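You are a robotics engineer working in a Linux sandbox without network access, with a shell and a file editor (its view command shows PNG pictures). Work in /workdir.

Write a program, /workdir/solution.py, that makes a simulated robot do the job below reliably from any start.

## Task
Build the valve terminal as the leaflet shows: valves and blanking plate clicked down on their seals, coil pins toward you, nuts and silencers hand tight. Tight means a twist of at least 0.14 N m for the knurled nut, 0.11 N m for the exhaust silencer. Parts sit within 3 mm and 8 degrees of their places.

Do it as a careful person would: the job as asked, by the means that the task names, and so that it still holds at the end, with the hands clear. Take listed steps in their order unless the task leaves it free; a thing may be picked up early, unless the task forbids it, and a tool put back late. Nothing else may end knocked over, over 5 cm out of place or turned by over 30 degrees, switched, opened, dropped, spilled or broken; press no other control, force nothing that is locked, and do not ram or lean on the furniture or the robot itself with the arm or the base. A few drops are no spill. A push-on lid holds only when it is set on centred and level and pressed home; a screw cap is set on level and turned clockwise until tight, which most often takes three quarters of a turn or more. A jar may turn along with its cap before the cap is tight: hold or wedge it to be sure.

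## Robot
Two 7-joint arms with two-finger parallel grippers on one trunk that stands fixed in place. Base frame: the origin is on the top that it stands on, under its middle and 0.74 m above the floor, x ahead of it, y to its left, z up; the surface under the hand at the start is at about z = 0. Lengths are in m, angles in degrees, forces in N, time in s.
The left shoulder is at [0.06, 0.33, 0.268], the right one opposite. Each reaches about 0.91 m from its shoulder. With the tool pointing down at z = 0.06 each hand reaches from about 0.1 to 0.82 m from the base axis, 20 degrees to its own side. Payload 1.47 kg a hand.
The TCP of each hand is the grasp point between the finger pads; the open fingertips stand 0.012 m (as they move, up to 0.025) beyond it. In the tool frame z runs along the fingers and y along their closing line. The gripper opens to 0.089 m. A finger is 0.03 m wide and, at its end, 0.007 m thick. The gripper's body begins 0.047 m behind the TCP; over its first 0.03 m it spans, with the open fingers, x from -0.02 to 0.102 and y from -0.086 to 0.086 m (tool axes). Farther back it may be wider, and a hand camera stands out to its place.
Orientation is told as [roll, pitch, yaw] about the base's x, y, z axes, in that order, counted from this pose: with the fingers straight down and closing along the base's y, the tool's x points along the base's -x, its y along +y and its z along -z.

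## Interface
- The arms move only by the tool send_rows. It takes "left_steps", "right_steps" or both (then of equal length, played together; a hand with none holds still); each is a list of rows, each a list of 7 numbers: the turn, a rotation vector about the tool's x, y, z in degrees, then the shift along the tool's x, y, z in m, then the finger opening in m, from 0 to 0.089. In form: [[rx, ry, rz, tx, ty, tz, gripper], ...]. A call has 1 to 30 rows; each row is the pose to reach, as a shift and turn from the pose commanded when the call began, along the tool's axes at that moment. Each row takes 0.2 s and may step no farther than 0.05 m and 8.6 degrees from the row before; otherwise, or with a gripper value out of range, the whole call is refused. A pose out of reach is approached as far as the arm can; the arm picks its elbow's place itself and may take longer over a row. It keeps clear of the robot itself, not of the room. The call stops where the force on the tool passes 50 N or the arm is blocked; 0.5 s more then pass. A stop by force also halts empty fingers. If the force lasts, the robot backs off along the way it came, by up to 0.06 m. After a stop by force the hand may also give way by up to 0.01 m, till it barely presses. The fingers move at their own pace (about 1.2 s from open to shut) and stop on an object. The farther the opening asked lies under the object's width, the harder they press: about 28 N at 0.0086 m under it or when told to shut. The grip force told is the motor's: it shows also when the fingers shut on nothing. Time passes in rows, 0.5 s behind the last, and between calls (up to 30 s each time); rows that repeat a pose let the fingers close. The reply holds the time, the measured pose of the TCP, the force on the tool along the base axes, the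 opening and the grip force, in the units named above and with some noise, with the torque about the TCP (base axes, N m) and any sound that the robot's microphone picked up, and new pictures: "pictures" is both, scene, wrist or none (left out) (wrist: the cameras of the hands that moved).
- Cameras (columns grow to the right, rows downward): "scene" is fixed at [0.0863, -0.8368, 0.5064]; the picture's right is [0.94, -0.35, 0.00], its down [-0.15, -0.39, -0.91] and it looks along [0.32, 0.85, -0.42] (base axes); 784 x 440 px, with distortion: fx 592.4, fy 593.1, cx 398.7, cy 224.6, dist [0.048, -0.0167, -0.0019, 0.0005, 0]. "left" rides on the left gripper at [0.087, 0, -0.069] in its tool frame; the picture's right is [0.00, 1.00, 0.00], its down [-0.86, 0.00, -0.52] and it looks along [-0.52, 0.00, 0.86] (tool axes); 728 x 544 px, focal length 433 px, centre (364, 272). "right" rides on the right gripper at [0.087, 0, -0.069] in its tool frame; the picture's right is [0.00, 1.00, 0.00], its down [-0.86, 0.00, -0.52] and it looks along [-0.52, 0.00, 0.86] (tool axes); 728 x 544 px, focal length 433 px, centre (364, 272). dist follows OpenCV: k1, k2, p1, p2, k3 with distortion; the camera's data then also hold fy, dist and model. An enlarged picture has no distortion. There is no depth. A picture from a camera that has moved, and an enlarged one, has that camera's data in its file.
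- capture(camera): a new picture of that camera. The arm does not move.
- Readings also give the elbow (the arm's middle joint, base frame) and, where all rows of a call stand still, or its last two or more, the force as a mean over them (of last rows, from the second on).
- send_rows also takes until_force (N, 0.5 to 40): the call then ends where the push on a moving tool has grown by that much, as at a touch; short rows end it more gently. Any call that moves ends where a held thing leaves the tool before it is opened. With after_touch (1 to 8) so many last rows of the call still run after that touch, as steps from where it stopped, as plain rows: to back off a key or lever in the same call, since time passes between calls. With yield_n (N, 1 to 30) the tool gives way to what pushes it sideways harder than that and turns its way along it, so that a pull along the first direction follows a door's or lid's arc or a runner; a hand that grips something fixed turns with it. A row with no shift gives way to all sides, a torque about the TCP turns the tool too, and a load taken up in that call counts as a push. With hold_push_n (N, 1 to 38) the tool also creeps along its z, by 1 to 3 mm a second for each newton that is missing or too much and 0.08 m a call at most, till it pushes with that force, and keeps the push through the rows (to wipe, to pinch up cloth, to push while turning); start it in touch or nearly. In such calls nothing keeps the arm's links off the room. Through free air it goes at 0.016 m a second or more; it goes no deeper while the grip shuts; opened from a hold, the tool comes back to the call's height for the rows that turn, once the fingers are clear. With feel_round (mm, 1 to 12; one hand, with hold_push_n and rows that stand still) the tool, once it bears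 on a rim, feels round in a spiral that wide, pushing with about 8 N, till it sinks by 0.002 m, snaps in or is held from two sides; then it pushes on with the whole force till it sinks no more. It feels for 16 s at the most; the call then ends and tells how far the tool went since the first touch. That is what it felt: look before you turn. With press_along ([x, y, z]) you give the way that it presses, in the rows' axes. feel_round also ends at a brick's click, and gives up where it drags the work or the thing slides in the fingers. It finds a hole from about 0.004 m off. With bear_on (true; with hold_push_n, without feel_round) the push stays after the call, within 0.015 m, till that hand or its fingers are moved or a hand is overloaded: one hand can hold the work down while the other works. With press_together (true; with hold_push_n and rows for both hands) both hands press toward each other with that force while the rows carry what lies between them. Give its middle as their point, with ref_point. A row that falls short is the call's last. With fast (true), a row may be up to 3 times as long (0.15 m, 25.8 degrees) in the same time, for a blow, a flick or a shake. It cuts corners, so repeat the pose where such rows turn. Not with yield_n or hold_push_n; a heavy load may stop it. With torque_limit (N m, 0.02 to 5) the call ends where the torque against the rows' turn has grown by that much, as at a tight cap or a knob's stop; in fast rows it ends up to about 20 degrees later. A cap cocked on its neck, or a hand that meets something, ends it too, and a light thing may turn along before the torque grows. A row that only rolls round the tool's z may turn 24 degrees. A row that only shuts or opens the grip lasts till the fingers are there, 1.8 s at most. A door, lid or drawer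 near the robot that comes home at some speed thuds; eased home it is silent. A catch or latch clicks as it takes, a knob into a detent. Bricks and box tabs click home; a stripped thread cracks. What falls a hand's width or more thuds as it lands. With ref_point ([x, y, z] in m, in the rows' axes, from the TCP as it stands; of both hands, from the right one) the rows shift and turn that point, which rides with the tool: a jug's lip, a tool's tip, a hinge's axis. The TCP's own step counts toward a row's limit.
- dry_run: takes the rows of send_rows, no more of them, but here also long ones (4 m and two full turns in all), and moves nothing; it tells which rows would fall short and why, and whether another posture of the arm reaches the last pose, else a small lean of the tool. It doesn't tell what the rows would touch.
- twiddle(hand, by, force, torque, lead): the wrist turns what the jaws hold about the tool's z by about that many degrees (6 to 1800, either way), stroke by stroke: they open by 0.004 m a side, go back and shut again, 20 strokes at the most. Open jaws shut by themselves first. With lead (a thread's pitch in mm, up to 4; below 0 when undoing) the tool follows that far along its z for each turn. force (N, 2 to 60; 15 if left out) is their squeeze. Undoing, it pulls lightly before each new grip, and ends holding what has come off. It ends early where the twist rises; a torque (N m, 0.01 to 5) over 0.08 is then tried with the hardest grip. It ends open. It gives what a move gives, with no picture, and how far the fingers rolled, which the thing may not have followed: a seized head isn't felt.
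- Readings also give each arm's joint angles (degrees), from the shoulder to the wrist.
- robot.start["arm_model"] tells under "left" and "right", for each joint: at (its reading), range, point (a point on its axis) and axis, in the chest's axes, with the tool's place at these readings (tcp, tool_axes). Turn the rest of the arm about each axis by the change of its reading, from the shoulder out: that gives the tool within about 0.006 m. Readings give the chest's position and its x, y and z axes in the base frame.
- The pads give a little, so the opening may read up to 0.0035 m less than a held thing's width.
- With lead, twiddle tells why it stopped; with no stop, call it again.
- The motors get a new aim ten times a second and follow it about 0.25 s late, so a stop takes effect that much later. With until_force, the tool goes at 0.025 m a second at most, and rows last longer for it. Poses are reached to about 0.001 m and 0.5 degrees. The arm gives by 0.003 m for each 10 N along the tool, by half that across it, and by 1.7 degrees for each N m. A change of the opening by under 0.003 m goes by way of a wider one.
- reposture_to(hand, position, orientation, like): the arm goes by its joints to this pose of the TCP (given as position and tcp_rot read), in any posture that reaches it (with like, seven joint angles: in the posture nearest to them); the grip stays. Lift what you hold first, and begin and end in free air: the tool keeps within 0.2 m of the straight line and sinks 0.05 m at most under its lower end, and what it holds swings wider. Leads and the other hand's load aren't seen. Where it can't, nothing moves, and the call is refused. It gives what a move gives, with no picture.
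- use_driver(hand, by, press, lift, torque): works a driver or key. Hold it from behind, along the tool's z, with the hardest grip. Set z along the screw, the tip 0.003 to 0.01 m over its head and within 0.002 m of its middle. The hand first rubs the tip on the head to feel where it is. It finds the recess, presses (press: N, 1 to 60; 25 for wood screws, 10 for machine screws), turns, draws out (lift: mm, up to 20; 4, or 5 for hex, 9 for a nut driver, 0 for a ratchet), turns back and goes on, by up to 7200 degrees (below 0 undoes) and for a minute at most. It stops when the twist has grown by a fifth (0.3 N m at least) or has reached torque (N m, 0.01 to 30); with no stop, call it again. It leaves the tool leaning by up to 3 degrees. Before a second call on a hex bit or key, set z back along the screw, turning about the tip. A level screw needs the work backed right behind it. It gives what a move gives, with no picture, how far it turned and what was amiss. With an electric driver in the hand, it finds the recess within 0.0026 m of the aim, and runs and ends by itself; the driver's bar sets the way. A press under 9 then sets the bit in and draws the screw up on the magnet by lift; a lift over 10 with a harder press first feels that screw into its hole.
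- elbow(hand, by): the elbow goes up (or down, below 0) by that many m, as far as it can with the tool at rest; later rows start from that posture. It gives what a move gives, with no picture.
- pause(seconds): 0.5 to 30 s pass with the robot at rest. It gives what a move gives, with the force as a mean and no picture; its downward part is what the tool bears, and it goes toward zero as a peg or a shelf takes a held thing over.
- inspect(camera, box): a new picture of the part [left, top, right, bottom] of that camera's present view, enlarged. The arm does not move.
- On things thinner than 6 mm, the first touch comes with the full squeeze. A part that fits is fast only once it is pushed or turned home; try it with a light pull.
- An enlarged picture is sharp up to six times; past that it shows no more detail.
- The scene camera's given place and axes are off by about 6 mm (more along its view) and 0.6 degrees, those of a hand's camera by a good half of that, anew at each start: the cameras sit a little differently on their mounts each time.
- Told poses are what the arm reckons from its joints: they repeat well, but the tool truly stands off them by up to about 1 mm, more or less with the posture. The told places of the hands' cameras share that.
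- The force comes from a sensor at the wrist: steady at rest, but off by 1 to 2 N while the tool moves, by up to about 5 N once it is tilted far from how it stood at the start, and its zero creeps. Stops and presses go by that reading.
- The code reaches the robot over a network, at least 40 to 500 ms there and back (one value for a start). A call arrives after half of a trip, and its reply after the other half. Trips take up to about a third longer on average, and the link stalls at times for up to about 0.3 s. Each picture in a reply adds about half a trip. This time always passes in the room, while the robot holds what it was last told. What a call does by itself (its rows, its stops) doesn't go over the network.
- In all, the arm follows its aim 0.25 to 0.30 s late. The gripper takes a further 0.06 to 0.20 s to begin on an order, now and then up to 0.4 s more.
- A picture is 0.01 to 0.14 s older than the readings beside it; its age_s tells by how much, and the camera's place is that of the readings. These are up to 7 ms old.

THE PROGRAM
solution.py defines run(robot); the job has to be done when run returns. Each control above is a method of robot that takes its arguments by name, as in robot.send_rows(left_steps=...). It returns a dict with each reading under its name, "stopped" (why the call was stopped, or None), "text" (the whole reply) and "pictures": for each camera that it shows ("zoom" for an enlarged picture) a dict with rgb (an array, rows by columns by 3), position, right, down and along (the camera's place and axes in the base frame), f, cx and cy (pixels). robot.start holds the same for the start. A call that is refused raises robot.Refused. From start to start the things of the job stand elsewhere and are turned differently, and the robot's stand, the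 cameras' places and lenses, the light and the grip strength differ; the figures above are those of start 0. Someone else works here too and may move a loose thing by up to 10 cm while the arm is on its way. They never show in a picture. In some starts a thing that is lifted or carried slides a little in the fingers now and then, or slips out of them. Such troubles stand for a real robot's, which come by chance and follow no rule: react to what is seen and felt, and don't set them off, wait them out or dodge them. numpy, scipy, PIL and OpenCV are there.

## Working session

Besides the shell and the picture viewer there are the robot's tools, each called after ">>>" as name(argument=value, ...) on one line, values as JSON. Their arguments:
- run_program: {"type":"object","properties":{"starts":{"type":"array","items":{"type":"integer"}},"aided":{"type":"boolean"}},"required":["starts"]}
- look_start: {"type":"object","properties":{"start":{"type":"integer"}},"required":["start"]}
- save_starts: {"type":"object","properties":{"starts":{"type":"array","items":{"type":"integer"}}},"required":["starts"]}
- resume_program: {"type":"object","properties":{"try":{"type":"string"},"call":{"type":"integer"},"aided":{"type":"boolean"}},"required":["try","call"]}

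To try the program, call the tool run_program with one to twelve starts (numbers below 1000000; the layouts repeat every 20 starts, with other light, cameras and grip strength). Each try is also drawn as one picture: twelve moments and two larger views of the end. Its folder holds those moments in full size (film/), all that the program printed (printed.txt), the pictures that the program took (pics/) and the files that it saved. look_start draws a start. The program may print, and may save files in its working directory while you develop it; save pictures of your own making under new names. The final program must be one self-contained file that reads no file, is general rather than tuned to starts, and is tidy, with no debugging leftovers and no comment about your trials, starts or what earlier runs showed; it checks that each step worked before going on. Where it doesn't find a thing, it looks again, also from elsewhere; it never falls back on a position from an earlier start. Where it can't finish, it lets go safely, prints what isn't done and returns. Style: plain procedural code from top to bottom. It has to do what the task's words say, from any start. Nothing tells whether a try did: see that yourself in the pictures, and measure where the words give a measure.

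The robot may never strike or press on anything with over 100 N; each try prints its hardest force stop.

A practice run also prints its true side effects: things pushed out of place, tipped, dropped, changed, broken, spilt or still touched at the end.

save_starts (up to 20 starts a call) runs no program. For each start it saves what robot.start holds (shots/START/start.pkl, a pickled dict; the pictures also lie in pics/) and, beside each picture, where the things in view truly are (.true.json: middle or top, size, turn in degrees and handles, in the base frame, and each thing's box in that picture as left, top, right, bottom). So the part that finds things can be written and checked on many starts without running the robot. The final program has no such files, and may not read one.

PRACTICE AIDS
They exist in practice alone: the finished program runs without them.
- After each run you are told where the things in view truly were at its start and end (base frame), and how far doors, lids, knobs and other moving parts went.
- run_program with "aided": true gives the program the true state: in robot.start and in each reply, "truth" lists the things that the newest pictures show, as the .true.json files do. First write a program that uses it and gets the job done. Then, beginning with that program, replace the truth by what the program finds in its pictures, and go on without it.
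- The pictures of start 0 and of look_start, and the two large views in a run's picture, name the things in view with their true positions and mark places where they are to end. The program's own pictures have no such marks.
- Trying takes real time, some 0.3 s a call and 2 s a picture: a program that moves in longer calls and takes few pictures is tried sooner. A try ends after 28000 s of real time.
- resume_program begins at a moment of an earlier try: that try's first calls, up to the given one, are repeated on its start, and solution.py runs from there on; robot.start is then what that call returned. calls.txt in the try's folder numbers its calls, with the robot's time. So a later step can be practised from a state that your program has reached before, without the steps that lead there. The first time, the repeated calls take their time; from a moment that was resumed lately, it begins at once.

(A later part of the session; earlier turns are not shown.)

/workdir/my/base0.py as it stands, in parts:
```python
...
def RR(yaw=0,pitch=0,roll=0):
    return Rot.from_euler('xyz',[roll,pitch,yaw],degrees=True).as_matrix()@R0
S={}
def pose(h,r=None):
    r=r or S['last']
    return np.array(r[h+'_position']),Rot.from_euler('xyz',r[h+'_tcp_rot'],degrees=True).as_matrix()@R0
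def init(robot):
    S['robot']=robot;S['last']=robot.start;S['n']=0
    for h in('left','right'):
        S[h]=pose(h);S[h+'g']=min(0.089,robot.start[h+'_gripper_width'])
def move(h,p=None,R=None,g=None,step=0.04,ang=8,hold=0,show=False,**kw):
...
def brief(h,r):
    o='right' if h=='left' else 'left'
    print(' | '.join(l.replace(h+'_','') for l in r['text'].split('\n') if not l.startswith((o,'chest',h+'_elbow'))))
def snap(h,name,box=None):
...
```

```bash
cd /workdir; cat > my/tile.py <<'E'
#!/usr/bin/env python3
# usage: tile.py out cols scale [r] files...
import sys,cv2,numpy as np,pickle,os
out,cols,sc=sys.argv[1],int(sys.argv[2]),float(sys.argv[3]);fs=sys.argv[4:]
rot=fs[0]=='r'
if rot: fs=fs[1:]
ims=[]
for f in fs:
    im=pickle.load(open(f,'rb'))['rgb'][:,:,::-1].copy() if f.endswith('pkl') else cv2.imread(f)
    if rot: im=im[::-1,::-1].copy()
    if sc!=1: im=cv2.resize(im,None,fx=sc,fy=sc,interpolation=cv2.INTER_AREA)
    cv2.putText(im,os.path.basename(f)[:-4],(4,16),0,0.55,(0,255,255),1)
    ims.append(im)
H=max(i.shape[0] for i in ims);W=max(i.shape[1] for i in ims)
ims=[np.pad(i,((0,H-i.shape[0]),(0,W-i.shape[1]),(0,0))) for i in ims]
while len(ims)%cols: ims.append(ims[0]*0)
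cv2.imwrite(out,np.vstack([np.hstack(ims[i:i+cols]) for i in range(0,len(ims),cols)]))
E
chmod +x my/tile.py; d=runs/002_start0; my/tile.py my/t.png 2 1 r $d/a6.pkl $d/a5.pkl $d/a4.pkl $d/a3.pkl;  my/tile.py my/t2.png 2 1 $d/b0.pkl $d/b1.pkl $d/d0.pkl $d/d1.pkl $d/c0.pkl $d/c2.pkl
```

```text
(no output)
```

View /workdir/my/t.png

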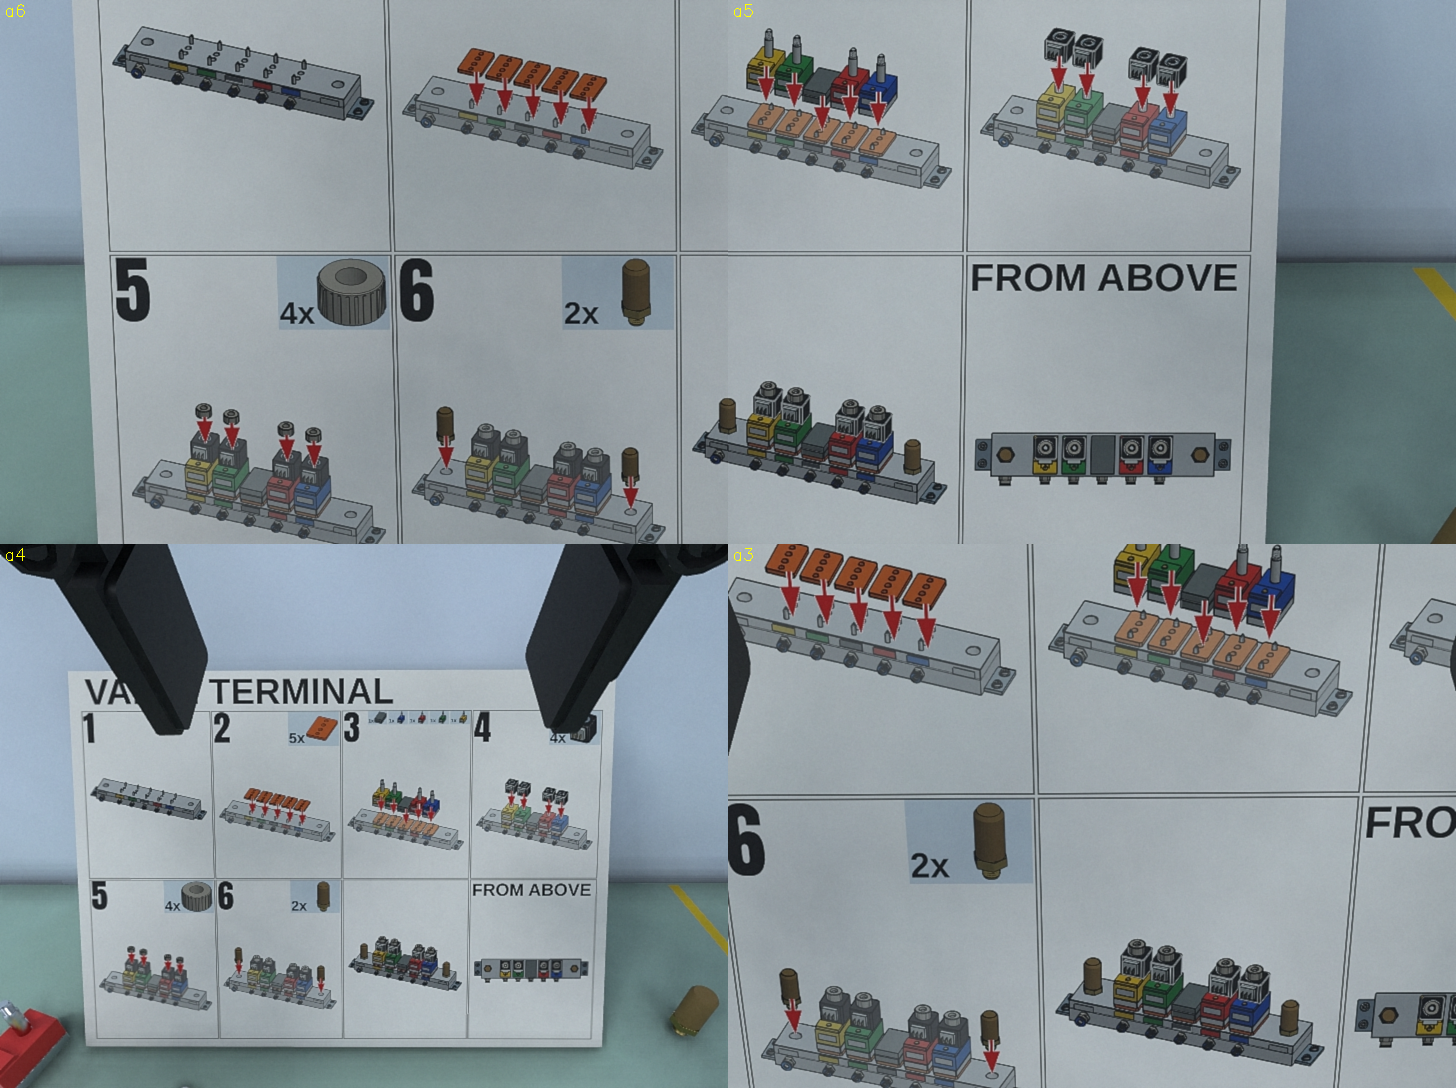

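View /workdir/my/t2.png

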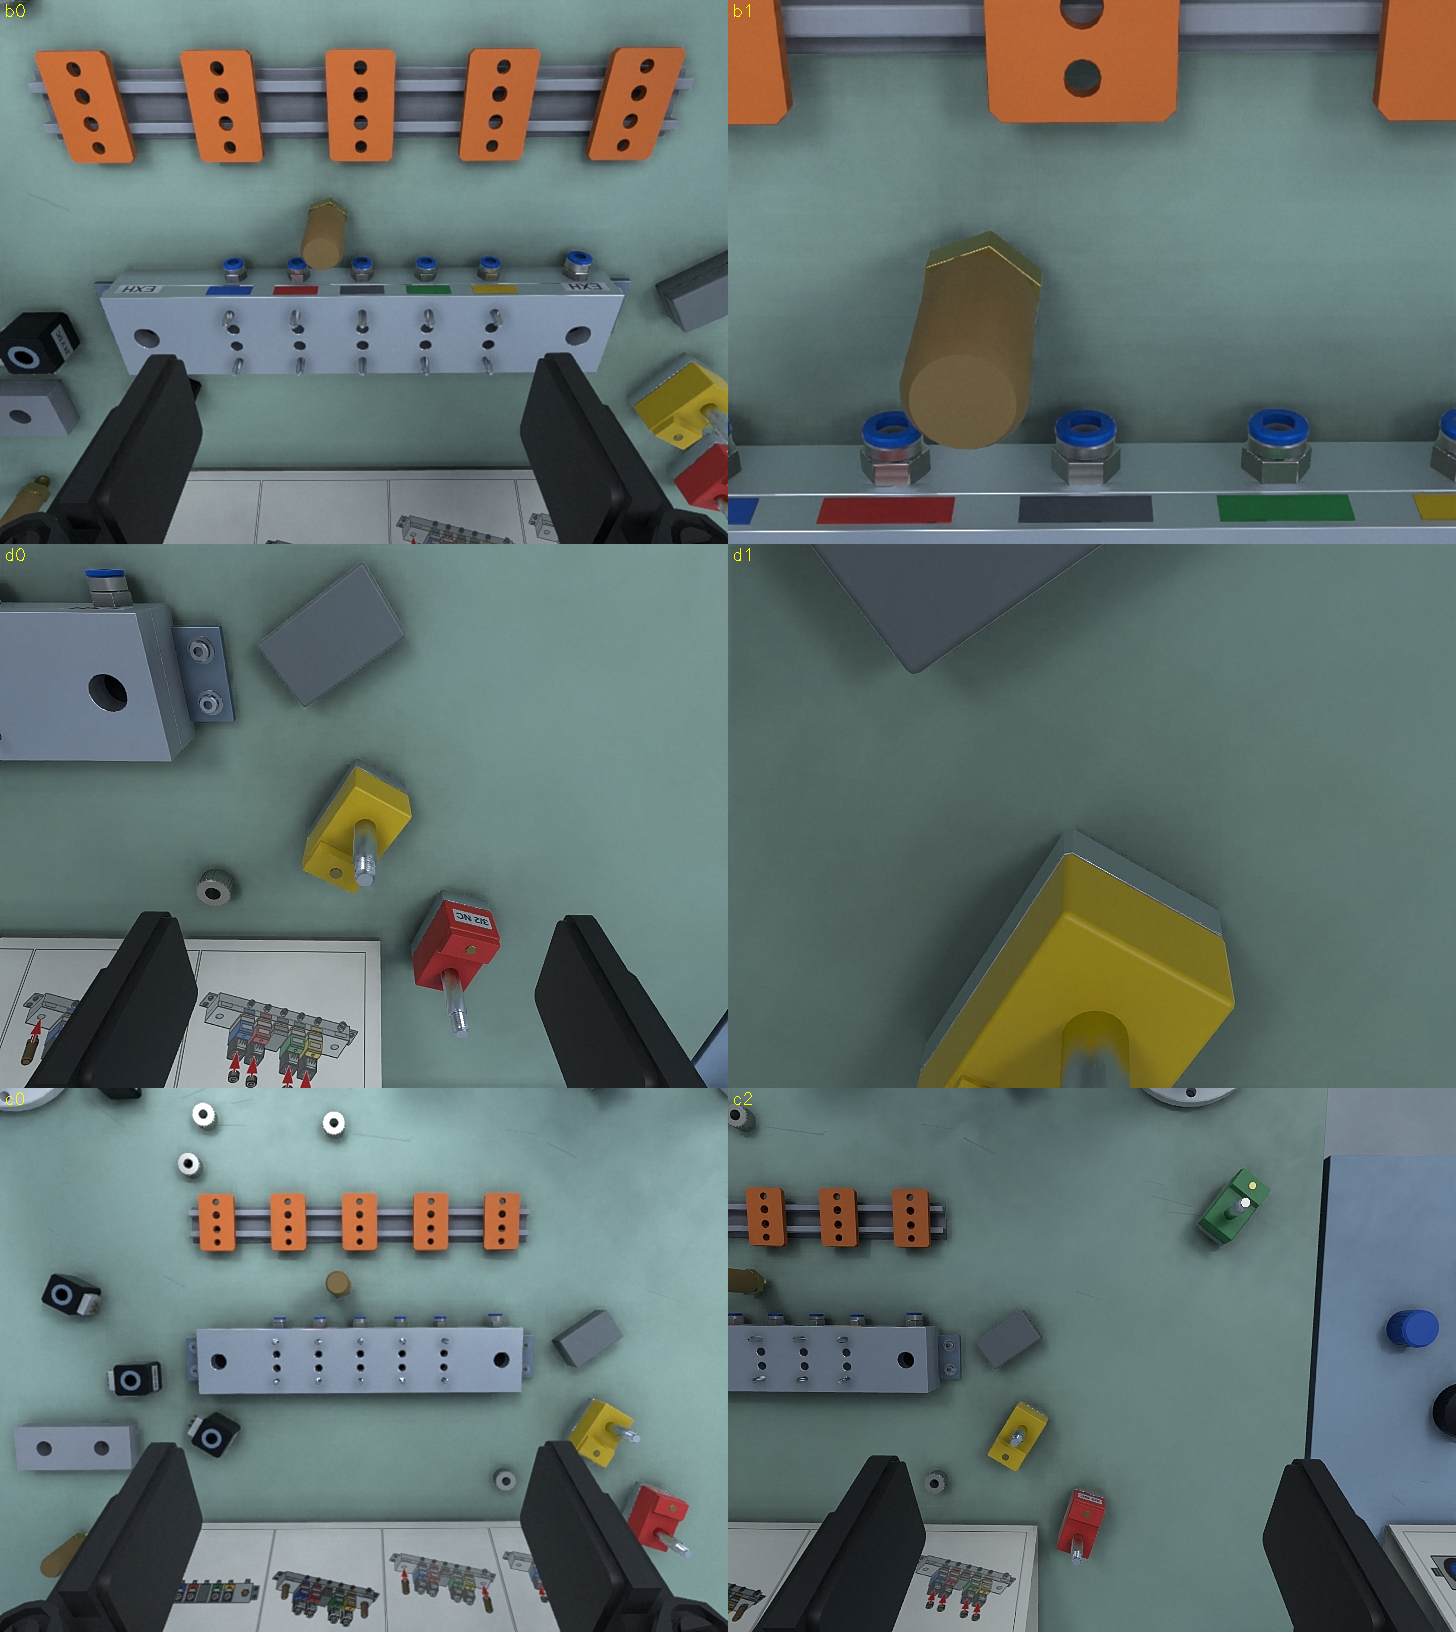

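```bash
cd /workdir; cat >> my/base0.py <<'E'
CAMP=np.array([0.087,0,-0.069]);CAMA=np.array([-0.5165,0,0.8563])
def aim(h,tgt,d,yaw,tilt=0,**kw):
    R=Rot.from_euler('z',yaw,degrees=True).as_matrix()@RR(0,tilt)
    p=np.array(tgt)-R@(CAMP+CAMA*d)
    return move(h,p,R,hold=2,**kw)
def zbox(z,u=364,v=272):
    w,hh=364/z,272/z
    return [int(round(u-w)),int(round(v-hh)),int(round(u+w)),int(round(v+hh))]
E
cat > my/e2.py <<'E'
def run(robot):
    init(robot)
    move('left',[0.3,0.45,0.3])
    M=[0.34,-0.03,0.03]
    i=0
    for yaw,tilt,d in [(40,0,0.25),(0,0,0.25),(0,25,0.25),(-45,0,0.25),(-90,0,0.25),(-90,25,0.3),(-135,0,0.25),(-180,0,0.25),(-225,0,0.25),(-265,0,0.25),(-180,20,0.3),(-90,0,0.35)]:
        aim('right',M,d,yaw,tilt,show=True)
        snap('right','m%d'%i);snap('right','mz%d'%i,zbox(2));i+=1
    C=[0.284,-0.281,0.014]
    for i,(yaw,tilt) in enumerate([(-117,-15),(-27,-15),(-27,28),(-117,0),(-207,-15)]):
        aim('right',C,0.2,yaw,tilt,show=True)
        snap('right','coil%d'%i,zbox(4))
    aim('right',C,0.25,-90,0)
    aim('right',[0.28,-0.05,0.025],0.22,-80,-20);snap('right','sil0',zbox(3))
    aim('right',[0.545,-0.285,0.025],0.22,0,-25);snap('right','sil1',zbox(3))
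    aim('right',[0.22,-0.092,0.014],0.2,0,0);snap('right','seal0',zbox(4))
    aim('right',[0.22,-0.092,0.014],0.2,-90,0);snap('right','seal1',zbox(4))
    aim('right',[0.22,-0.092,0.014],0.2,-90,28);snap('right','seal2',zbox(4))
    move('right',[0.3,-0.1,0.3],RR(-170,0),show=True);snap('right','back0')
    move('right',[0.3,-0.4,0.3],RR(-90,0),show=True)
    V=[0.407,0.185,0.033]
    for i,(yaw,tilt) in enumerate([(59,-15),(59,28),(149,-15),(239,-15)]):
        aim('left',V,0.23,yaw,tilt,show=True)
        snap('left','valve%d'%i,zbox(3))
    for i,(yaw,tilt) in enumerate([(215,-15),(125,-15),(35,-15),(35,28)]):
        aim('left',[0.323,0.176,0.009],0.23,yaw,tilt)
        snap('left','blank%d'%i,zbox(4))
    for i,(yaw,tilt) in enumerate([(0,-15),(0,28)]):
        aim('left',[0.456,0.106,0.006],0.22,yaw,tilt)
        snap('left','nut%d'%i,zbox(6))
    move('left',[0.3,0.1,0.3],RR(170,0),show=True);snap('left','back1')
E
cat my/base0.py my/e2.py > solution.py
```

```text
(no output)
```

>>> run_program(starts=[0], aided=true)

```text
start 0: the program ran to its end; ended at 127 s after 83 calls; force stops 0; side effects: none; picture: runs/003_start0/film.png
truly, at the start (base frame, m): seal plate middle [0.22, 0.094, 0.012], turned -90.0 degrees; solenoid coil middle [0.407, -0.164, 0.014], turned -32.0 degrees; seal plate middle [0.22, 0.032, 0.012], turned -90.0 degrees; solenoid coil middle [0.284, -0.281, 0.014], turned 153.0 degrees; seal plate middle [0.22, -0.03, 0.012], turned -90.0 degrees; seal plate middle [0.22, -0.092, 0.012], turned -90.0 degrees; solenoid coil middle [0.099, -0.237, 0.014], turned 2.0 degrees; seal plate middle [0.22, -0.154, 0.012], turned -90.0 degrees; solenoid coil middle [0.356, -0.233, 0.014], turned 1.0 degrees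; switching valve middle [0.407, 0.185, 0.033], turned 59.0 degrees; knurled nut middle [0.137, -0.051, 0.006], turned -52.0 degrees; switching valve middle [0.21, 0.366, 0.033], turned -127.0 degrees; knurled nut middle [0.13, -0.163, 0.006], turned -179.0 degrees; blanking plate middle [0.323, 0.176, 0.009], turned 35.0 degrees; switching valve middle [0.489, 0.241, 0.033], turned -108.0 degrees; knurled nut middle [0.456, 0.106, 0.006], turned 89.0 degrees
truly, at the end (base frame, m): seal plate middle [0.22, 0.094, 0.012], turned -90.0 degrees; seal plate middle [0.22, 0.032, 0.012], turned -90.0 degrees; seal plate middle [0.22, -0.03, 0.012], turned -90.0 degrees; seal plate middle [0.22, -0.092, 0.012], turned -90.0 degrees; solenoid coil middle [0.099, -0.237, 0.014], turned 2.0 degrees; seal plate middle [0.22, -0.154, 0.012], turned -90.0 degrees; switching valve middle [0.407, 0.185, 0.033], turned 59.0 degrees; knurled nut middle [0.137, -0.051, 0.006], turned -52.0 degrees; switching valve middle [0.21, 0.366, 0.033], turned -127.0 degrees; knurled nut middle [0.13, -0.163, 0.006], turned -179.0 degrees; blanking plate middle [0.323, 0.176, 0.009], turned 35.0 degrees; knurled nut middle [0.456, 0.106, 0.006], turned 89.0 degrees; switching valve middle [0.078, 0.178, 0.033], turned 109.0 degrees; knurled nut middle [0.17, -0.177, 0.006], turned -179.0 degrees; exhaust silencer middle [0.275, -0.048, 0.026], turned 49.0 degrees; exhaust silencer middle [0.514, -0.296, 0.026], turned -113.0 degrees
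e: 0.1 | joint angles: [53.9, -30.9, -54.1, 155.2, -19.0, 59.1, 45.7] | right joints allow a turn about the tool's z of: [150.0, -260.0]
time_s: 84.2 | position: [0.2999, -0.0993, 0.3009] | tcp_rot: [-0.2, 0.0, -170.1] | contact_force: [-0.2, 0.4, 0.3] | moment: [-0.04, -0.04, 0.0] | gripper_width: 0.0887 | gripper_force: 0.0 | joint angles: [80.4, -33.6, -28.3, 131.4, -15.3, 79.1, 49.2] | right joints allow a turn about the tool's z of: [140.0, -280.0]
time_s: 87.7 | position: [0.2998, -0.3998, 0.2994] | tcp_rot: [-0.1, 0.1, -89.8] | contact_force: [-0.3, 0.2, 0.0] | moment: [-0.03, -0.03, -0.01] | gripper_width: 0.0887 | gripper_force: 0.1 | joint angles: [77.3, -86.2, -38.0, 136.2, -44.9, 119.9, -42.3] | right joints allow a turn about the tool's z of: [360.0, -160.0]
time_s: 91.7 | position: [0.3743, 0.1306, 0.1488] | tcp_rot: [0.1, -14.9, 58.8] | contact_force: [0.1, 0.1, 0.4] | mean force: [0.32, 0.12, 0.3] | moment: [-0.04, 0.02, -0.01] | gripper_width: 0.0887 | gripper_force: 0.0 | joint angles: [46.1, -10.6, -6.2, 142.4, -20.2, 52.3, -68.1] | left joints allow a turn about the tool's z of: [110.0, -250.0]
time_s: 94.6 | position: [0.4242, 0.2128, 0.1611] | tcp_rot: [0.2, 27.9, 59.1] | contact_force: [0.0, 0.4, -0.1] | mean force: [-0.01, 0.4, 0.23] | moment: [-0.05, 0.01, 0.01] | gripper_width: 0.0887 | gripper_force: 0.1 | joint angles: [40.8, -2.9, -36.1, 132.3, 25.5, 65.4, -129.9] | left joints allow a turn about the tool's z of: [40.0, -300.0]
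time_s: 98.8 | position: [0.4621, 0.1517, 0.1488] | tcp_rot: [-0.1, -14.9, 148.9] | contact_force: [0.2, 0.1, 0.2] | mean force: [-0.04, 0.12, 0.33] | moment: [-0.01, 0.02, 0.0] | gripper_width: 0.0887 | gripper_force: 0.0 | joint angles: [50.5, 12.2, -27.3, 115.1, 3.7, 68.8, -9.9] | left joints allow a turn about the tool's z of: [170.0, -190.0]
time_s: 102.8 | position: [0.44, 0.2396, 0.1486] | tcp_rot: [-0.1, -14.9, -121.1] | contact_force: [-0.1, 0.3, 0.2] | mean force: [0.01, 0.21, 0.15] | moment: [-0.03, -0.01, 0.01] | gripper_width: 0.0887 | gripper_force: 0.2 | joint angles: [41.9, -5.1, -34.8, 135.3, 12.9, 55.9, 58.3] | left joints allow a turn about the tool's z of: [290.0, -110.0]
time_s: 126.9 | position: [0.3001, 0.1005, 0.3004] | tcp_rot: [-0.1, 0.1, 170.0] | contact_force: [0.0, -0.3, 0.0] | moment: [0.06, 0.03, -0.01] | gripper_width: 0.0887 | gripper_force: 0.1 | joint angles: [59.2, -29.6, -12.2, 131.9, -6.3, 77.1, 39.9] | left joints allow a turn about the tool's z of: [280.0, -190.0]
```

```bash
cd /workdir; d=runs/003_start0; head -12 $d/printed.txt | cut -d'|' -f2,3,9,10;  my/tile.py my/t.png 3 0.8 r $d/coil[0-4].pkl $d/sil1.pkl $d/valve[0-2].pkl;  my/tile.py my/t2.png 3 0.8 r $d/blank[01].pkl $d/nut0.pkl $d/seal1.pkl $d/back?.pkl $d/mz[147].pkl
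```

```text
 position: [0.3075, -0.0578, 0.1746] | tcp_rot: [0.0, 0.0, 39.7] | joint angles: [100.0, -24.4, -49.5, 141.7, -22.2, 56.8, -154.0] | right joints allow a turn about the tool's z of: [350.0, -50.0]
 position: [0.2978, -0.0303, 0.1746] | tcp_rot: [-0.2, 0.0, 0.0] | joint angles: [95.0, -17.0, -41.7, 139.2, -14.0, 54.6, -117.2] | right joints allow a turn about the tool's z of: [300.0, -90.0]
 position: [0.364, -0.0298, 0.1793] | tcp_rot: [-0.1, 25.0, -0.1] | joint angles: [89.5, 18.7, -58.5, 110.6, 27.9, 84.0, -159.6] | right joints allow a turn about the tool's z of: [360.0, -20.0]
 position: [0.3103, -0.0001, 0.175] | tcp_rot: [0.3, 0.1, -44.9] | joint angles: [105.2, -11.3, -50.9, 133.7, -10.7, 53.6, -73.8] | right joints allow a turn about the tool's z of: [250.0, -140.0]
 position: [0.34, 0.0122, 0.1749] | tcp_rot: [0.0, -0.1, -90.2] | joint angles: [99.5, -2.4, -48.5, 127.9, -2.3, 53.8, -37.3] | right joints allow a turn about the tool's z of: [210.0, -180.0]
 position: [0.3397, -0.0477, 0.2288] | tcp_rot: [0.1, 24.9, -90.0] | joint angles: [89.0, -37.6, -49.0, 147.0, -13.8, 42.5, -38.9] | right joints allow a turn about the tool's z of: [250.0, -170.0]
 position: [0.37, 0.0004, 0.1745] | tcp_rot: [0.1, 0.2, -135.1] | joint angles: [88.1, 0.4, -41.3, 125.9, 0.2, 53.7, 1.8] | right joints allow a turn about the tool's z of: [170.0, -170.0]
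 position: [0.3819, -0.0298, 0.1747] | tcp_rot: [0.0, 0.2, -179.9] | joint angles: [83.6, -2.7, -40.2, 128.5, -2.3, 53.3, 44.7] | right joints allow a turn about the tool's z of: [130.0, -220.0]
 position: [0.3699, -0.0597, 0.1748] | tcp_rot: [-0.1, -0.1, 134.9] | joint angles: [82.5, -9.7, -40.4, 134.2, -7.8, 53.4, 92.3] | right joints allow a turn about the tool's z of: [80.0, -300.0]
 position: [0.3436, -0.0718, 0.1747] | tcp_rot: [0.1, -0.3, 95.0] | joint angles: [77.3, -15.3, -33.9, 139.5, -10.2, 53.7, 135.4] | right joints allow a turn about the tool's z of: [40.0, -350.0]
 position: [0.3393, -0.0295, 0.2297] | tcp_rot: [0.2, 20.0, 179.8] | joint angles: [87.4, -22.4, -30.2, 139.2, -35.1, 54.8, 77.5] | right joints allow a turn about the tool's z of: [100.0, -270.0]
 position: [0.3397, 0.0641, 0.2604] | tcp_rot: [0.0, 0.3, -90.1] | joint angles: [109.9, 2.3, -56.2, 110.1, 2.3, 68.4, -37.0] | right joints allow a turn about the tool's z of: [250.0, -130.0]
```

View /workdir/my/t.png

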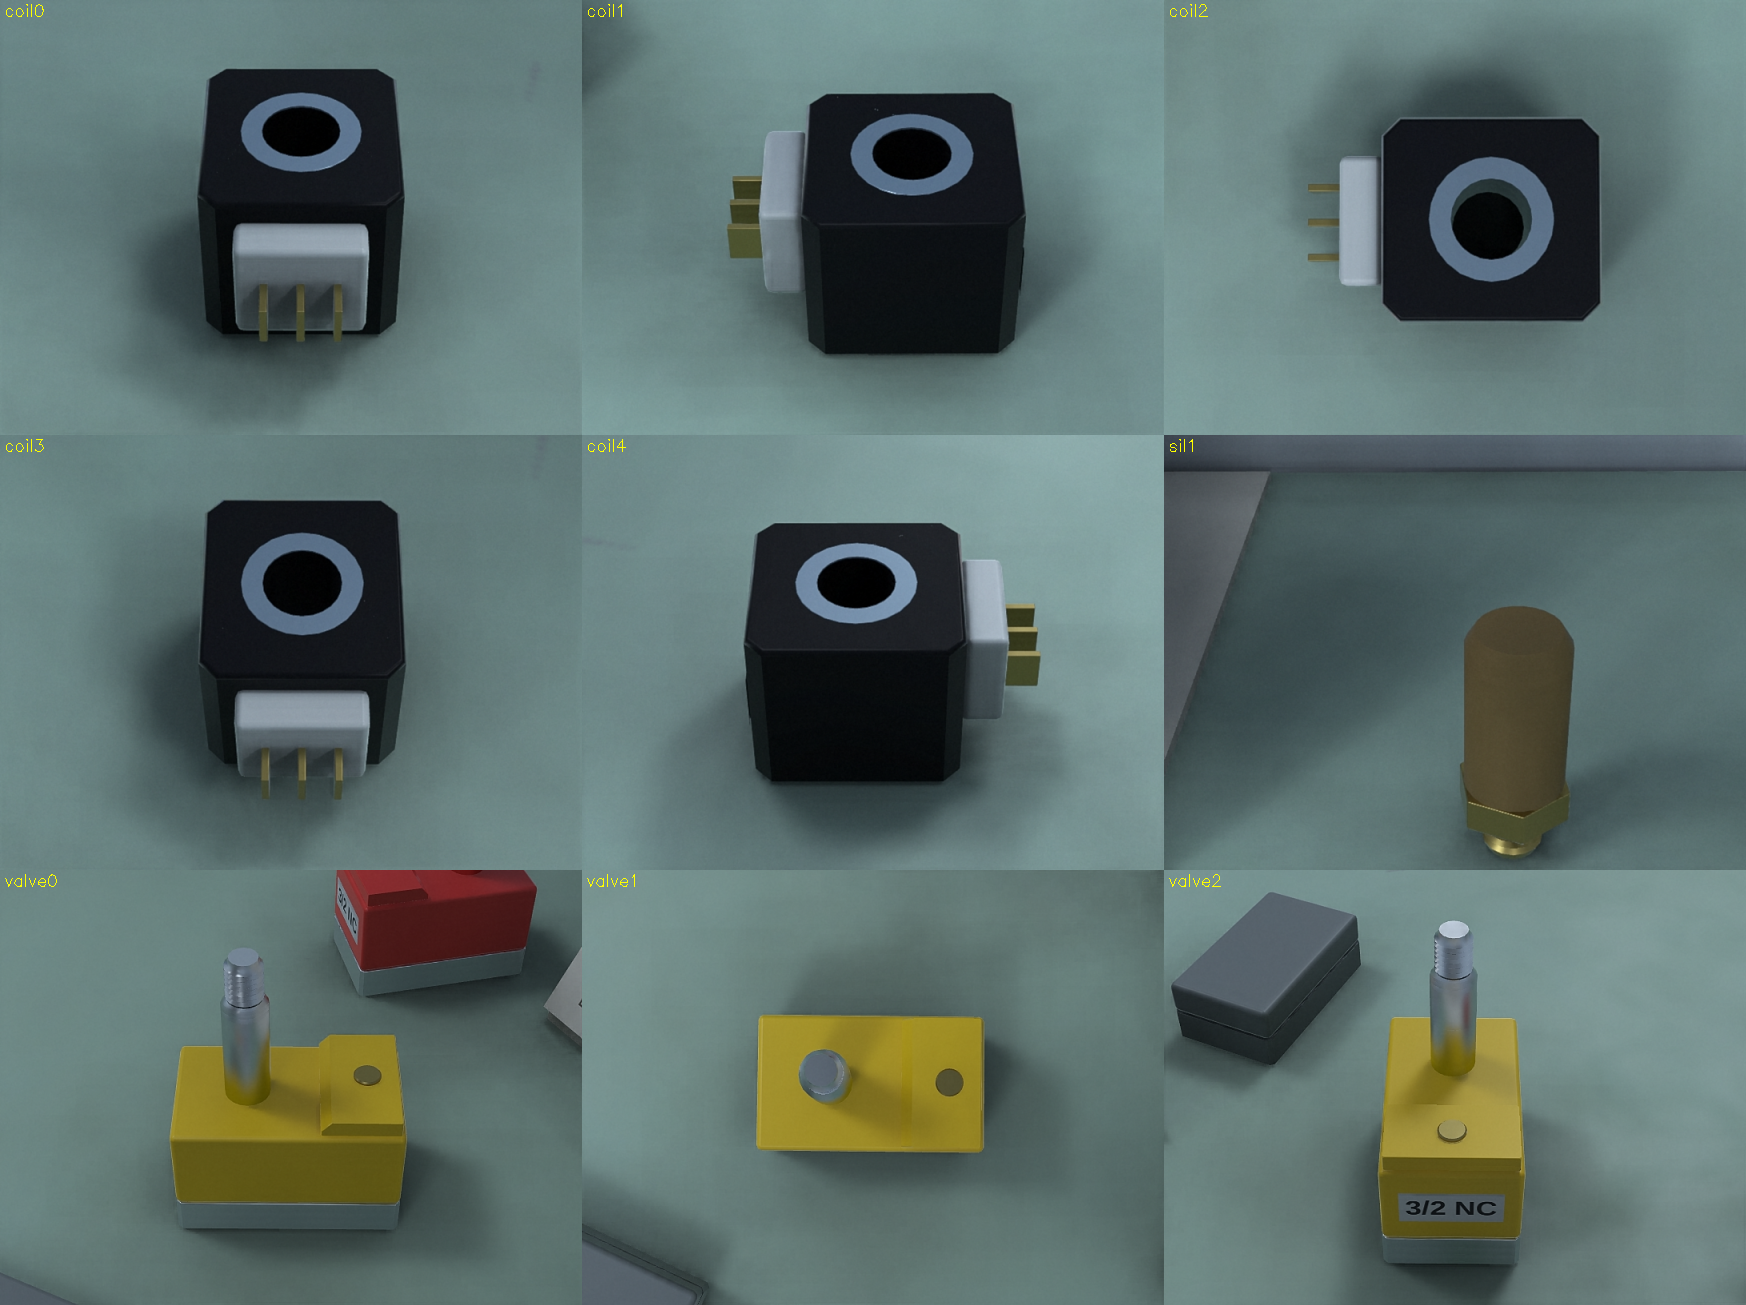

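View /workdir/my/t2.png

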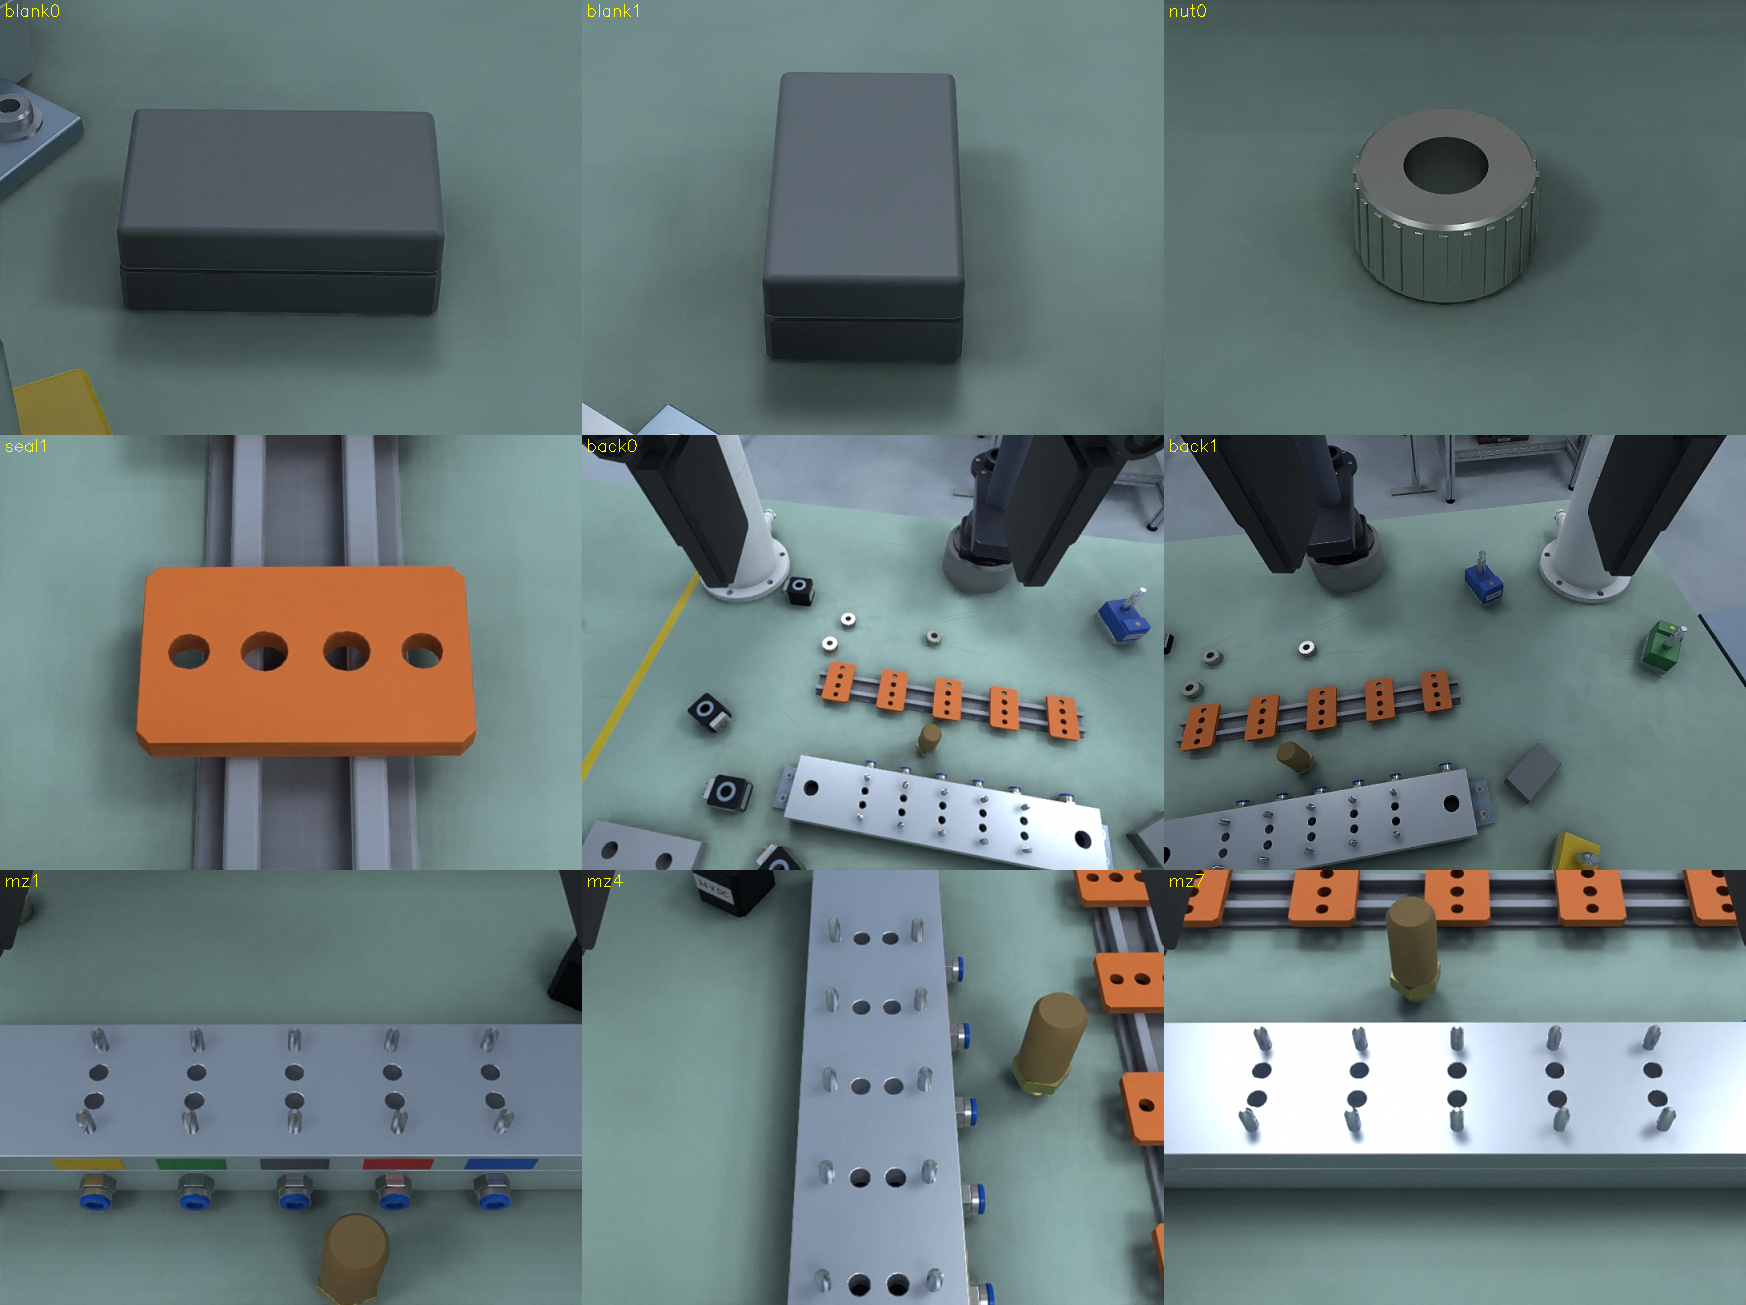

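```bash
cd /workdir; cat > my/ba.py <<'E'
import numpy as np,cv2,pickle,sys
from scipy.spatial.transform import Rotation as Rot
from scipy.optimize import least_squares
from scipy.ndimage import map_coordinates
np.set_printoptions(precision=3,suppress=True,linewidth=150)
d='runs/003_start0/'
pics=[pickle.load(open(d+'m%d.pkl'%i,'rb')) for i in range(12)]+[pickle.load(open(d+'mz%d.pkl'%i,'rb')) for i in range(12)]
for p in pics[:4]:
    Rc=np.array([p['right'],p['down'],p['along']]).T
    t,R=p['tool'];print(R.T@(p['position']-t)*1000,(R.T@Rc).T.ravel()*10)
def cam(p,c):
    Rc=np.array([p['right'],p['down'],p['along']]).T
    return p['position']+Rc@c[:3],Rc@Rot.from_rotvec(c[3:6]).as_matrix()
def proj(p,c,X):
    o,R=cam(p,c);q=(X-o)@R
    u=q[...,:2]/q[...,2:]
    u=u*(1+c[6]+c[7]*(u**2).sum(-1,keepdims=True))
    return u*p['f']+[p['cx'],p['cy']]
H=np.array([[0.34+dx,-0.03+k*0.034,0.03,0.003] for k in range(-2,3) for dx in(-0.006,0.006)]+[[0.34,-0.03+s*0.115,0.03,0.0065] for s in(-1,1)])
# initial from blobs
c=np.zeros(8)
for p in (pics[2],pics[4],pics[7]):
    g=cv2.cvtColor(p['rgb'],cv2.COLOR_RGB2GRAY)
    bg=cv2.morphologyEx(g,cv2.MORPH_CLOSE,np.ones((41,41),np.uint8))
    n,l,st,ce=cv2.connectedComponentsWithStats((g<0.5*bg).astype(np.uint8))
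    o,R=cam(p,c);out=[]
    for s,u in zip(st[1:],ce[1:]):
        if 40<s[4]<900:
            r=R@[(u[0]-p['cx'])/p['f'],(u[1]-p['cy'])/p['f'],1];x=o+r*(0.03-o[2])/r[2]
            if abs(x[0]-.34)<.02: out.append(x[:2]*1000)
    print(np.round(sorted(out,key=lambda x:x[1]),1).tolist())
E
python3 my/ba.py
```

```text
[ 86.246   0.379 -69.6  ] [-0.019 10.    -0.003 -8.551 -0.018 -5.185 -5.184 -0.008  8.552]
[ 86.8     0.857 -69.603] [-0.013 10.    -0.002 -8.556 -0.012 -5.178 -5.177 -0.006  8.555]
[ 87.125   0.492 -69.712] [-0.021 10.    -0.016 -8.561 -0.027 -5.169 -5.169  0.003  8.56 ]
[ 86.885   0.448 -70.147] [-0.028 10.001  0.001 -8.565 -0.023 -5.161 -5.161 -0.015  8.566]
[[357.0, -228.8], [340.9, -152.8], [346.8, -103.0], [334.9, -102.9], [346.8, -67.2], [334.9, -67.1], [346.8, -31.2], [334.8, -31.2], [334.8, 4.6], [346.7, 4.6], [334.7, 40.3], [346.7, 40.4], [340.6, 89.9], [330.3, 138.7]]
[[353.7, -226.8], [337.7, -152.3], [331.8, -102.7], [343.9, -102.6], [343.8, -66.5], [332.0, -66.5], [344.0, -30.6], [332.0, -30.5], [344.1, 5.3], [332.2, 5.3], [332.2, 41.1], [344.2, 41.1], [338.3, 90.9]]
[[356.9, -223.5], [339.2, -148.7], [353.9, -100.8], [344.9, -99.3], [333.0, -99.2], [349.4, -63.9], [332.9, -63.4], [354.0, -28.0], [344.9, -27.8], [332.8, -27.7], [348.3, 8.1], [332.8, 8.3], [320.4, 8.5], [344.8, 44.2], [332.8, 44.2], [353.8, 45.2], [338.7, 94.2]]
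```

```bash
cd /workdir; sed -i '/^# initial from blobs/,$d' my/ba.py; cat >> my/ba.py <<'E'
def holes(m):
    x,y,z,yaw,pit,dx,ex,r1,r2=m
    L=np.array([[s*dx,k*pit,r1] for k in range(-2,3) for s in(-1,1)]+[[0,s*ex,r2] for s in(-1,1)])
    cs,sn=np.cos(yaw),np.sin(yaw)
    return np.c_[x+cs*L[:,0]-sn*L[:,1],y+sn*L[:,0]+cs*L[:,1],np.full(12,z)],L[:,2]
A=np.arange(32)*np.pi/16;U=np.c_[np.cos(A),np.sin(A),0*A]
def pts(m):
    C,r=holes(m);return (C[:,None]+r[:,None,None]*U).reshape(-1,3)
T=np.tile(np.c_[-U[:,1],U[:,0],0*A],(12,1));N=np.tile(U,(12,1))
m=np.array([.339,-.03,.03,0,.036,.006,.1215,.003,.006]);c=np.zeros(8)
for p in pics:p['g']=cv2.GaussianBlur(cv2.cvtColor(p['rgb'],cv2.COLOR_RGB2GRAY).astype(np.float32),(0,0),0.7)
for it,w in enumerate([6,4,3,2,1.5,1.5]):
    obs=[]
    for p in pics:
        X=pts(m);u=proj(p,c,X);t=proj(p,c,X+T*1e-4)-u;n=np.c_[t[:,1],-t[:,0]];n/=np.linalg.norm(n,axis=1)[:,None]
        n*=np.sign(((proj(p,c,X+N*1e-4)-u)*n).sum(1))[:,None]
        s=np.linspace(-w,w,61)*p['f']/433
        f=lambda o:map_coordinates(p['g'],(u[:,None]+n[:,None]*(s[None,:,None]+o))[...,::-1].transpose(2,0,1),order=1)
        gr=f(.6)-f(-.6);k=gr.argmax(1);e=u+n*s[k][:,None]
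        ok=(u[:,0]>15)&(u[:,0]<713)&(u[:,1]>15)&(u[:,1]<529)&(gr.max(1)>10)&(k>0)&(k<60)
        obs.append((ok,e,n))
    def res(x,split=False):
        X=pts(x[:9]);r=[((proj(p,x[9:],X)-e)*n).sum(1)[ok]*433/p['f'] for p,(ok,e,n) in zip(pics,obs)]
        return r if split else np.r_[np.concatenate(r),x[15:]*float(sys.argv[1])]
    s=least_squares(res,np.r_[m,c],loss='soft_l1',f_scale=0.3,x_scale=1e-3);m,c=s.x[:9],s.x[9:]
    print(m*1000,c*1000,np.median(abs(s.fun)))
X=pts(m)
for p,(ok,e,n),r in zip(pics,obs,res(s.x,True)):
    k=abs(r)<1.5
    print(ok.sum(),np.linalg.lstsq(n[ok][k],r[k],rcond=None)[0]*250/433,end=' ')
E
python3 my/ba.py 0;python3 my/ba.py 1e6
```

```text
[ 86.246   0.379 -69.6  ] [-0.019 10.    -0.003 -8.551 -0.018 -5.185 -5.184 -0.008  8.552]
[ 86.8     0.857 -69.603] [-0.013 10.    -0.002 -8.556 -0.012 -5.178 -5.177 -0.006  8.555]
[ 87.125   0.492 -69.712] [-0.021 10.    -0.016 -8.561 -0.027 -5.169 -5.169  0.003  8.56 ]
[ 86.885   0.448 -70.147] [-0.028 10.001  0.001 -8.565 -0.023 -5.161 -5.161 -0.015  8.566]
[339.883 -29.573  30.002  -6.594  35.693   5.949 120.986   2.981   6.634] [ 0.826 -0.103 -0.117  3.14   4.025  7.718  3.356 -3.208] 0.4289403556982775
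[339.899 -29.589  29.903  -6.787  35.672   5.944 120.874   3.346   6.868] [ 0.969 -0.097 -0.777  3.242  3.594  7.686  6.03   2.077] 0.2470886364606598
[339.9   -29.588  29.907  -6.898  35.677   5.945 120.894   3.347   6.868] [ 0.976 -0.085 -0.759  3.28   3.568  7.784  5.805  1.797] 0.20480913084603347
[339.9   -29.589  29.902  -6.881  35.671   5.944 120.872   3.347   6.868] [ 0.973 -0.091 -0.762  3.265  3.577  7.776  5.988  2.003] 0.26523938002454855
[339.901 -29.589  29.902  -6.928  35.677   5.945 120.89    3.348   6.867] [ 0.977 -0.089 -0.809  3.273  3.562  7.815  5.997  2.194] 0.24956218260235036
[339.901 -29.589  29.9    -6.935  35.675   5.945 120.883   3.348   6.867] [ 0.98  -0.089 -0.807  3.275  3.552  7.822  6.042  2.245] 0.24979407188478664
384 [0.102 0.099] 384 [0.042 0.196] 384 [-0.26  -0.046] 384 [ 0.104 -0.029] 384 [-0.064 -0.01 ] 380 [0.416 0.133] 384 [ 0.182 -0.007] 384 [ 0.013 -0.032] 384 [0.372 0.065] 380 [0.028 0.2  ] 384 [0.014 0.093] 384 [0.033 0.048] 352 [-0.03  -0.014] 320 [-0.072  0.086] 320 [-0.434 -0.165] 352 [-0.068 -0.117] 302 [-0.309 -0.148] 320 [0.216 0.018] 352 [-0.004 -0.151] 320 [-0.18  -0.082] 352 [ 0.245 -0.095] 300 [-0.134  0.074] 350 [-0.124  0.024] 352 [-0.132 -0.099] [ 86.246   0.379 -69.6  ] [-0.019 10.    -0.003 -8.551 -0.018 -5.185 -5.184 -0.008  8.552]
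[ 86.8     0.857 -69.603] [-0.013 10.    -0.002 -8.556 -0.012 -5.178 -5.177 -0.006  8.555]
[ 87.125   0.492 -69.712] [-0.021 10.    -0.016 -8.561 -0.027 -5.169 -5.169  0.003  8.56 ]
[ 86.885   0.448 -70.147] [-0.028 10.001  0.001 -8.565 -0.023 -5.161 -5.161 -0.015  8.566]
[339.882 -29.575  30.052  -6.643  35.831   5.973 121.391   2.993   6.644] [ 0.832 -0.01  -0.366  3.442  4.02   7.762  0.    -0.   ] 0.4269769102864513
[339.899 -29.592  29.988  -6.803  35.89    5.981 121.628   3.366   6.906] [ 0.973  0.053 -0.899  3.724  3.613  7.719  0.    -0.   ] 0.2457134209811846
[339.9   -29.591  29.989  -6.867  35.887   5.98  121.62    3.367   6.908] [ 0.982  0.053 -0.87   3.725  3.579  7.752  0.    -0.   ] 0.20663371936695102
[339.901 -29.591  29.987  -6.857  35.888   5.98  121.624   3.368   6.91 ] [ 0.98   0.056 -0.879  3.741  3.587  7.754  0.    -0.   ] 0.26466775336733006
[339.901 -29.591  29.985  -6.876  35.888   5.98  121.626   3.369   6.91 ] [ 0.983  0.055 -0.879  3.742  3.572  7.77   0.    -0.   ] 0.24946687890585467
[339.901 -29.591  29.985  -6.864  35.889   5.98  121.627   3.369   6.91 ] [ 0.982  0.055 -0.881  3.741  3.577  7.761  0.    -0.   ] 0.2499589715417897
384 [0.077 0.096] 384 [0.038 0.209] 384 [-0.26  -0.061] 384 [ 0.13  -0.032] 383 [-0.064 -0.033] 380 [0.417 0.136] 384 [ 0.161 -0.019] 384 [ 0.012 -0.022] 384 [0.389 0.066] 380 [0.033 0.182] 384 [0.015 0.102] 384 [0.033 0.063] 352 [-0.051 -0.014] 320 [-0.075  0.101] 320 [-0.435 -0.179] 352 [-0.044 -0.117] 302 [-0.306 -0.148] 320 [0.218 0.02 ] 352 [-0.018 -0.158] 320 [-0.181 -0.072] 352 [ 0.256 -0.096] 299 [-0.13   0.073] 350 [-0.122  0.033] 352 [-0.132 -0.08 ] 
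```

```bash
cd /workdir; cat > my/e3.py <<'E'
def run(robot):
    init(robot)
    move('right',[0.3,-0.08,0.2],RR(-90+180-360+0.0*0) if 0 else RR(-90))
    move('right',[0.3,-0.08,0.2],RR(-180));move('right',[0.3,-0.08,0.2],RR(-270))
    aim('left',[0.3,-0.08,0.25],0.32,-90+360-180,0) if 0 else None
    move('left',[0.3,0.3,0.3],RR(135));move('left',[0.3,0.3,0.3],RR(270))
    aim('left',[0.3,-0.08,0.25],0.34,270,-40,show=True)
    for g in(0.089,0.06,0.036,0.018):
        move('right',g=g,hold=4);snap('left','g%d'%(g*1000),zbox(2));snap('right','f%d'%(g*1000))
    move('right',R=RR(-180),hold=3);snap('left','gs',zbox(1.5));snap('left','gs1')
    move('left',[0.3,0.4,0.3],RR(200))
    move('right',[0.27,-0.38,0.1],RR(-90))
    for g in(0.089,0.075,0.06,0.048,0.03,0.018,0.0):
        move('right',[0.27,-0.38,0.032],RR(-90),g=g,hold=3,show=True)
        r=move('right',[0.27,-0.38,0.005],step=0.001,until_force=3,show=True)
        brief('right',robot.pause(seconds=0.5))
        move('right',S['right'][0]+[0,0,0.015],hold=3,show=True)
        S['right']=pose('right')
    r=robot.dry_run(right_steps=[[0,0,0,0,0,-0.1,0.05],[0,0,0,0.14,-0.17,-0.1,0.05],[0,0,0,0.14,-0.17,0,0.05]]);print({k:v for k,v in r.items() if k!='truth'})
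    r=robot.dry_run(right_steps=[[0,0,170,0,0,-0.1,0.05],[0,0,300,0,0,-0.1,0.05]]);print({k:v for k,v in r.items() if k!='truth'})
    r=robot.dry_run(right_steps=[[0,0,10,0,0,-0.1,0.05]]);print({k:v for k,v in r.items() if k!='truth'})
E
cat my/base0.py my/e3.py > solution.py
```

```text
(no output)
```

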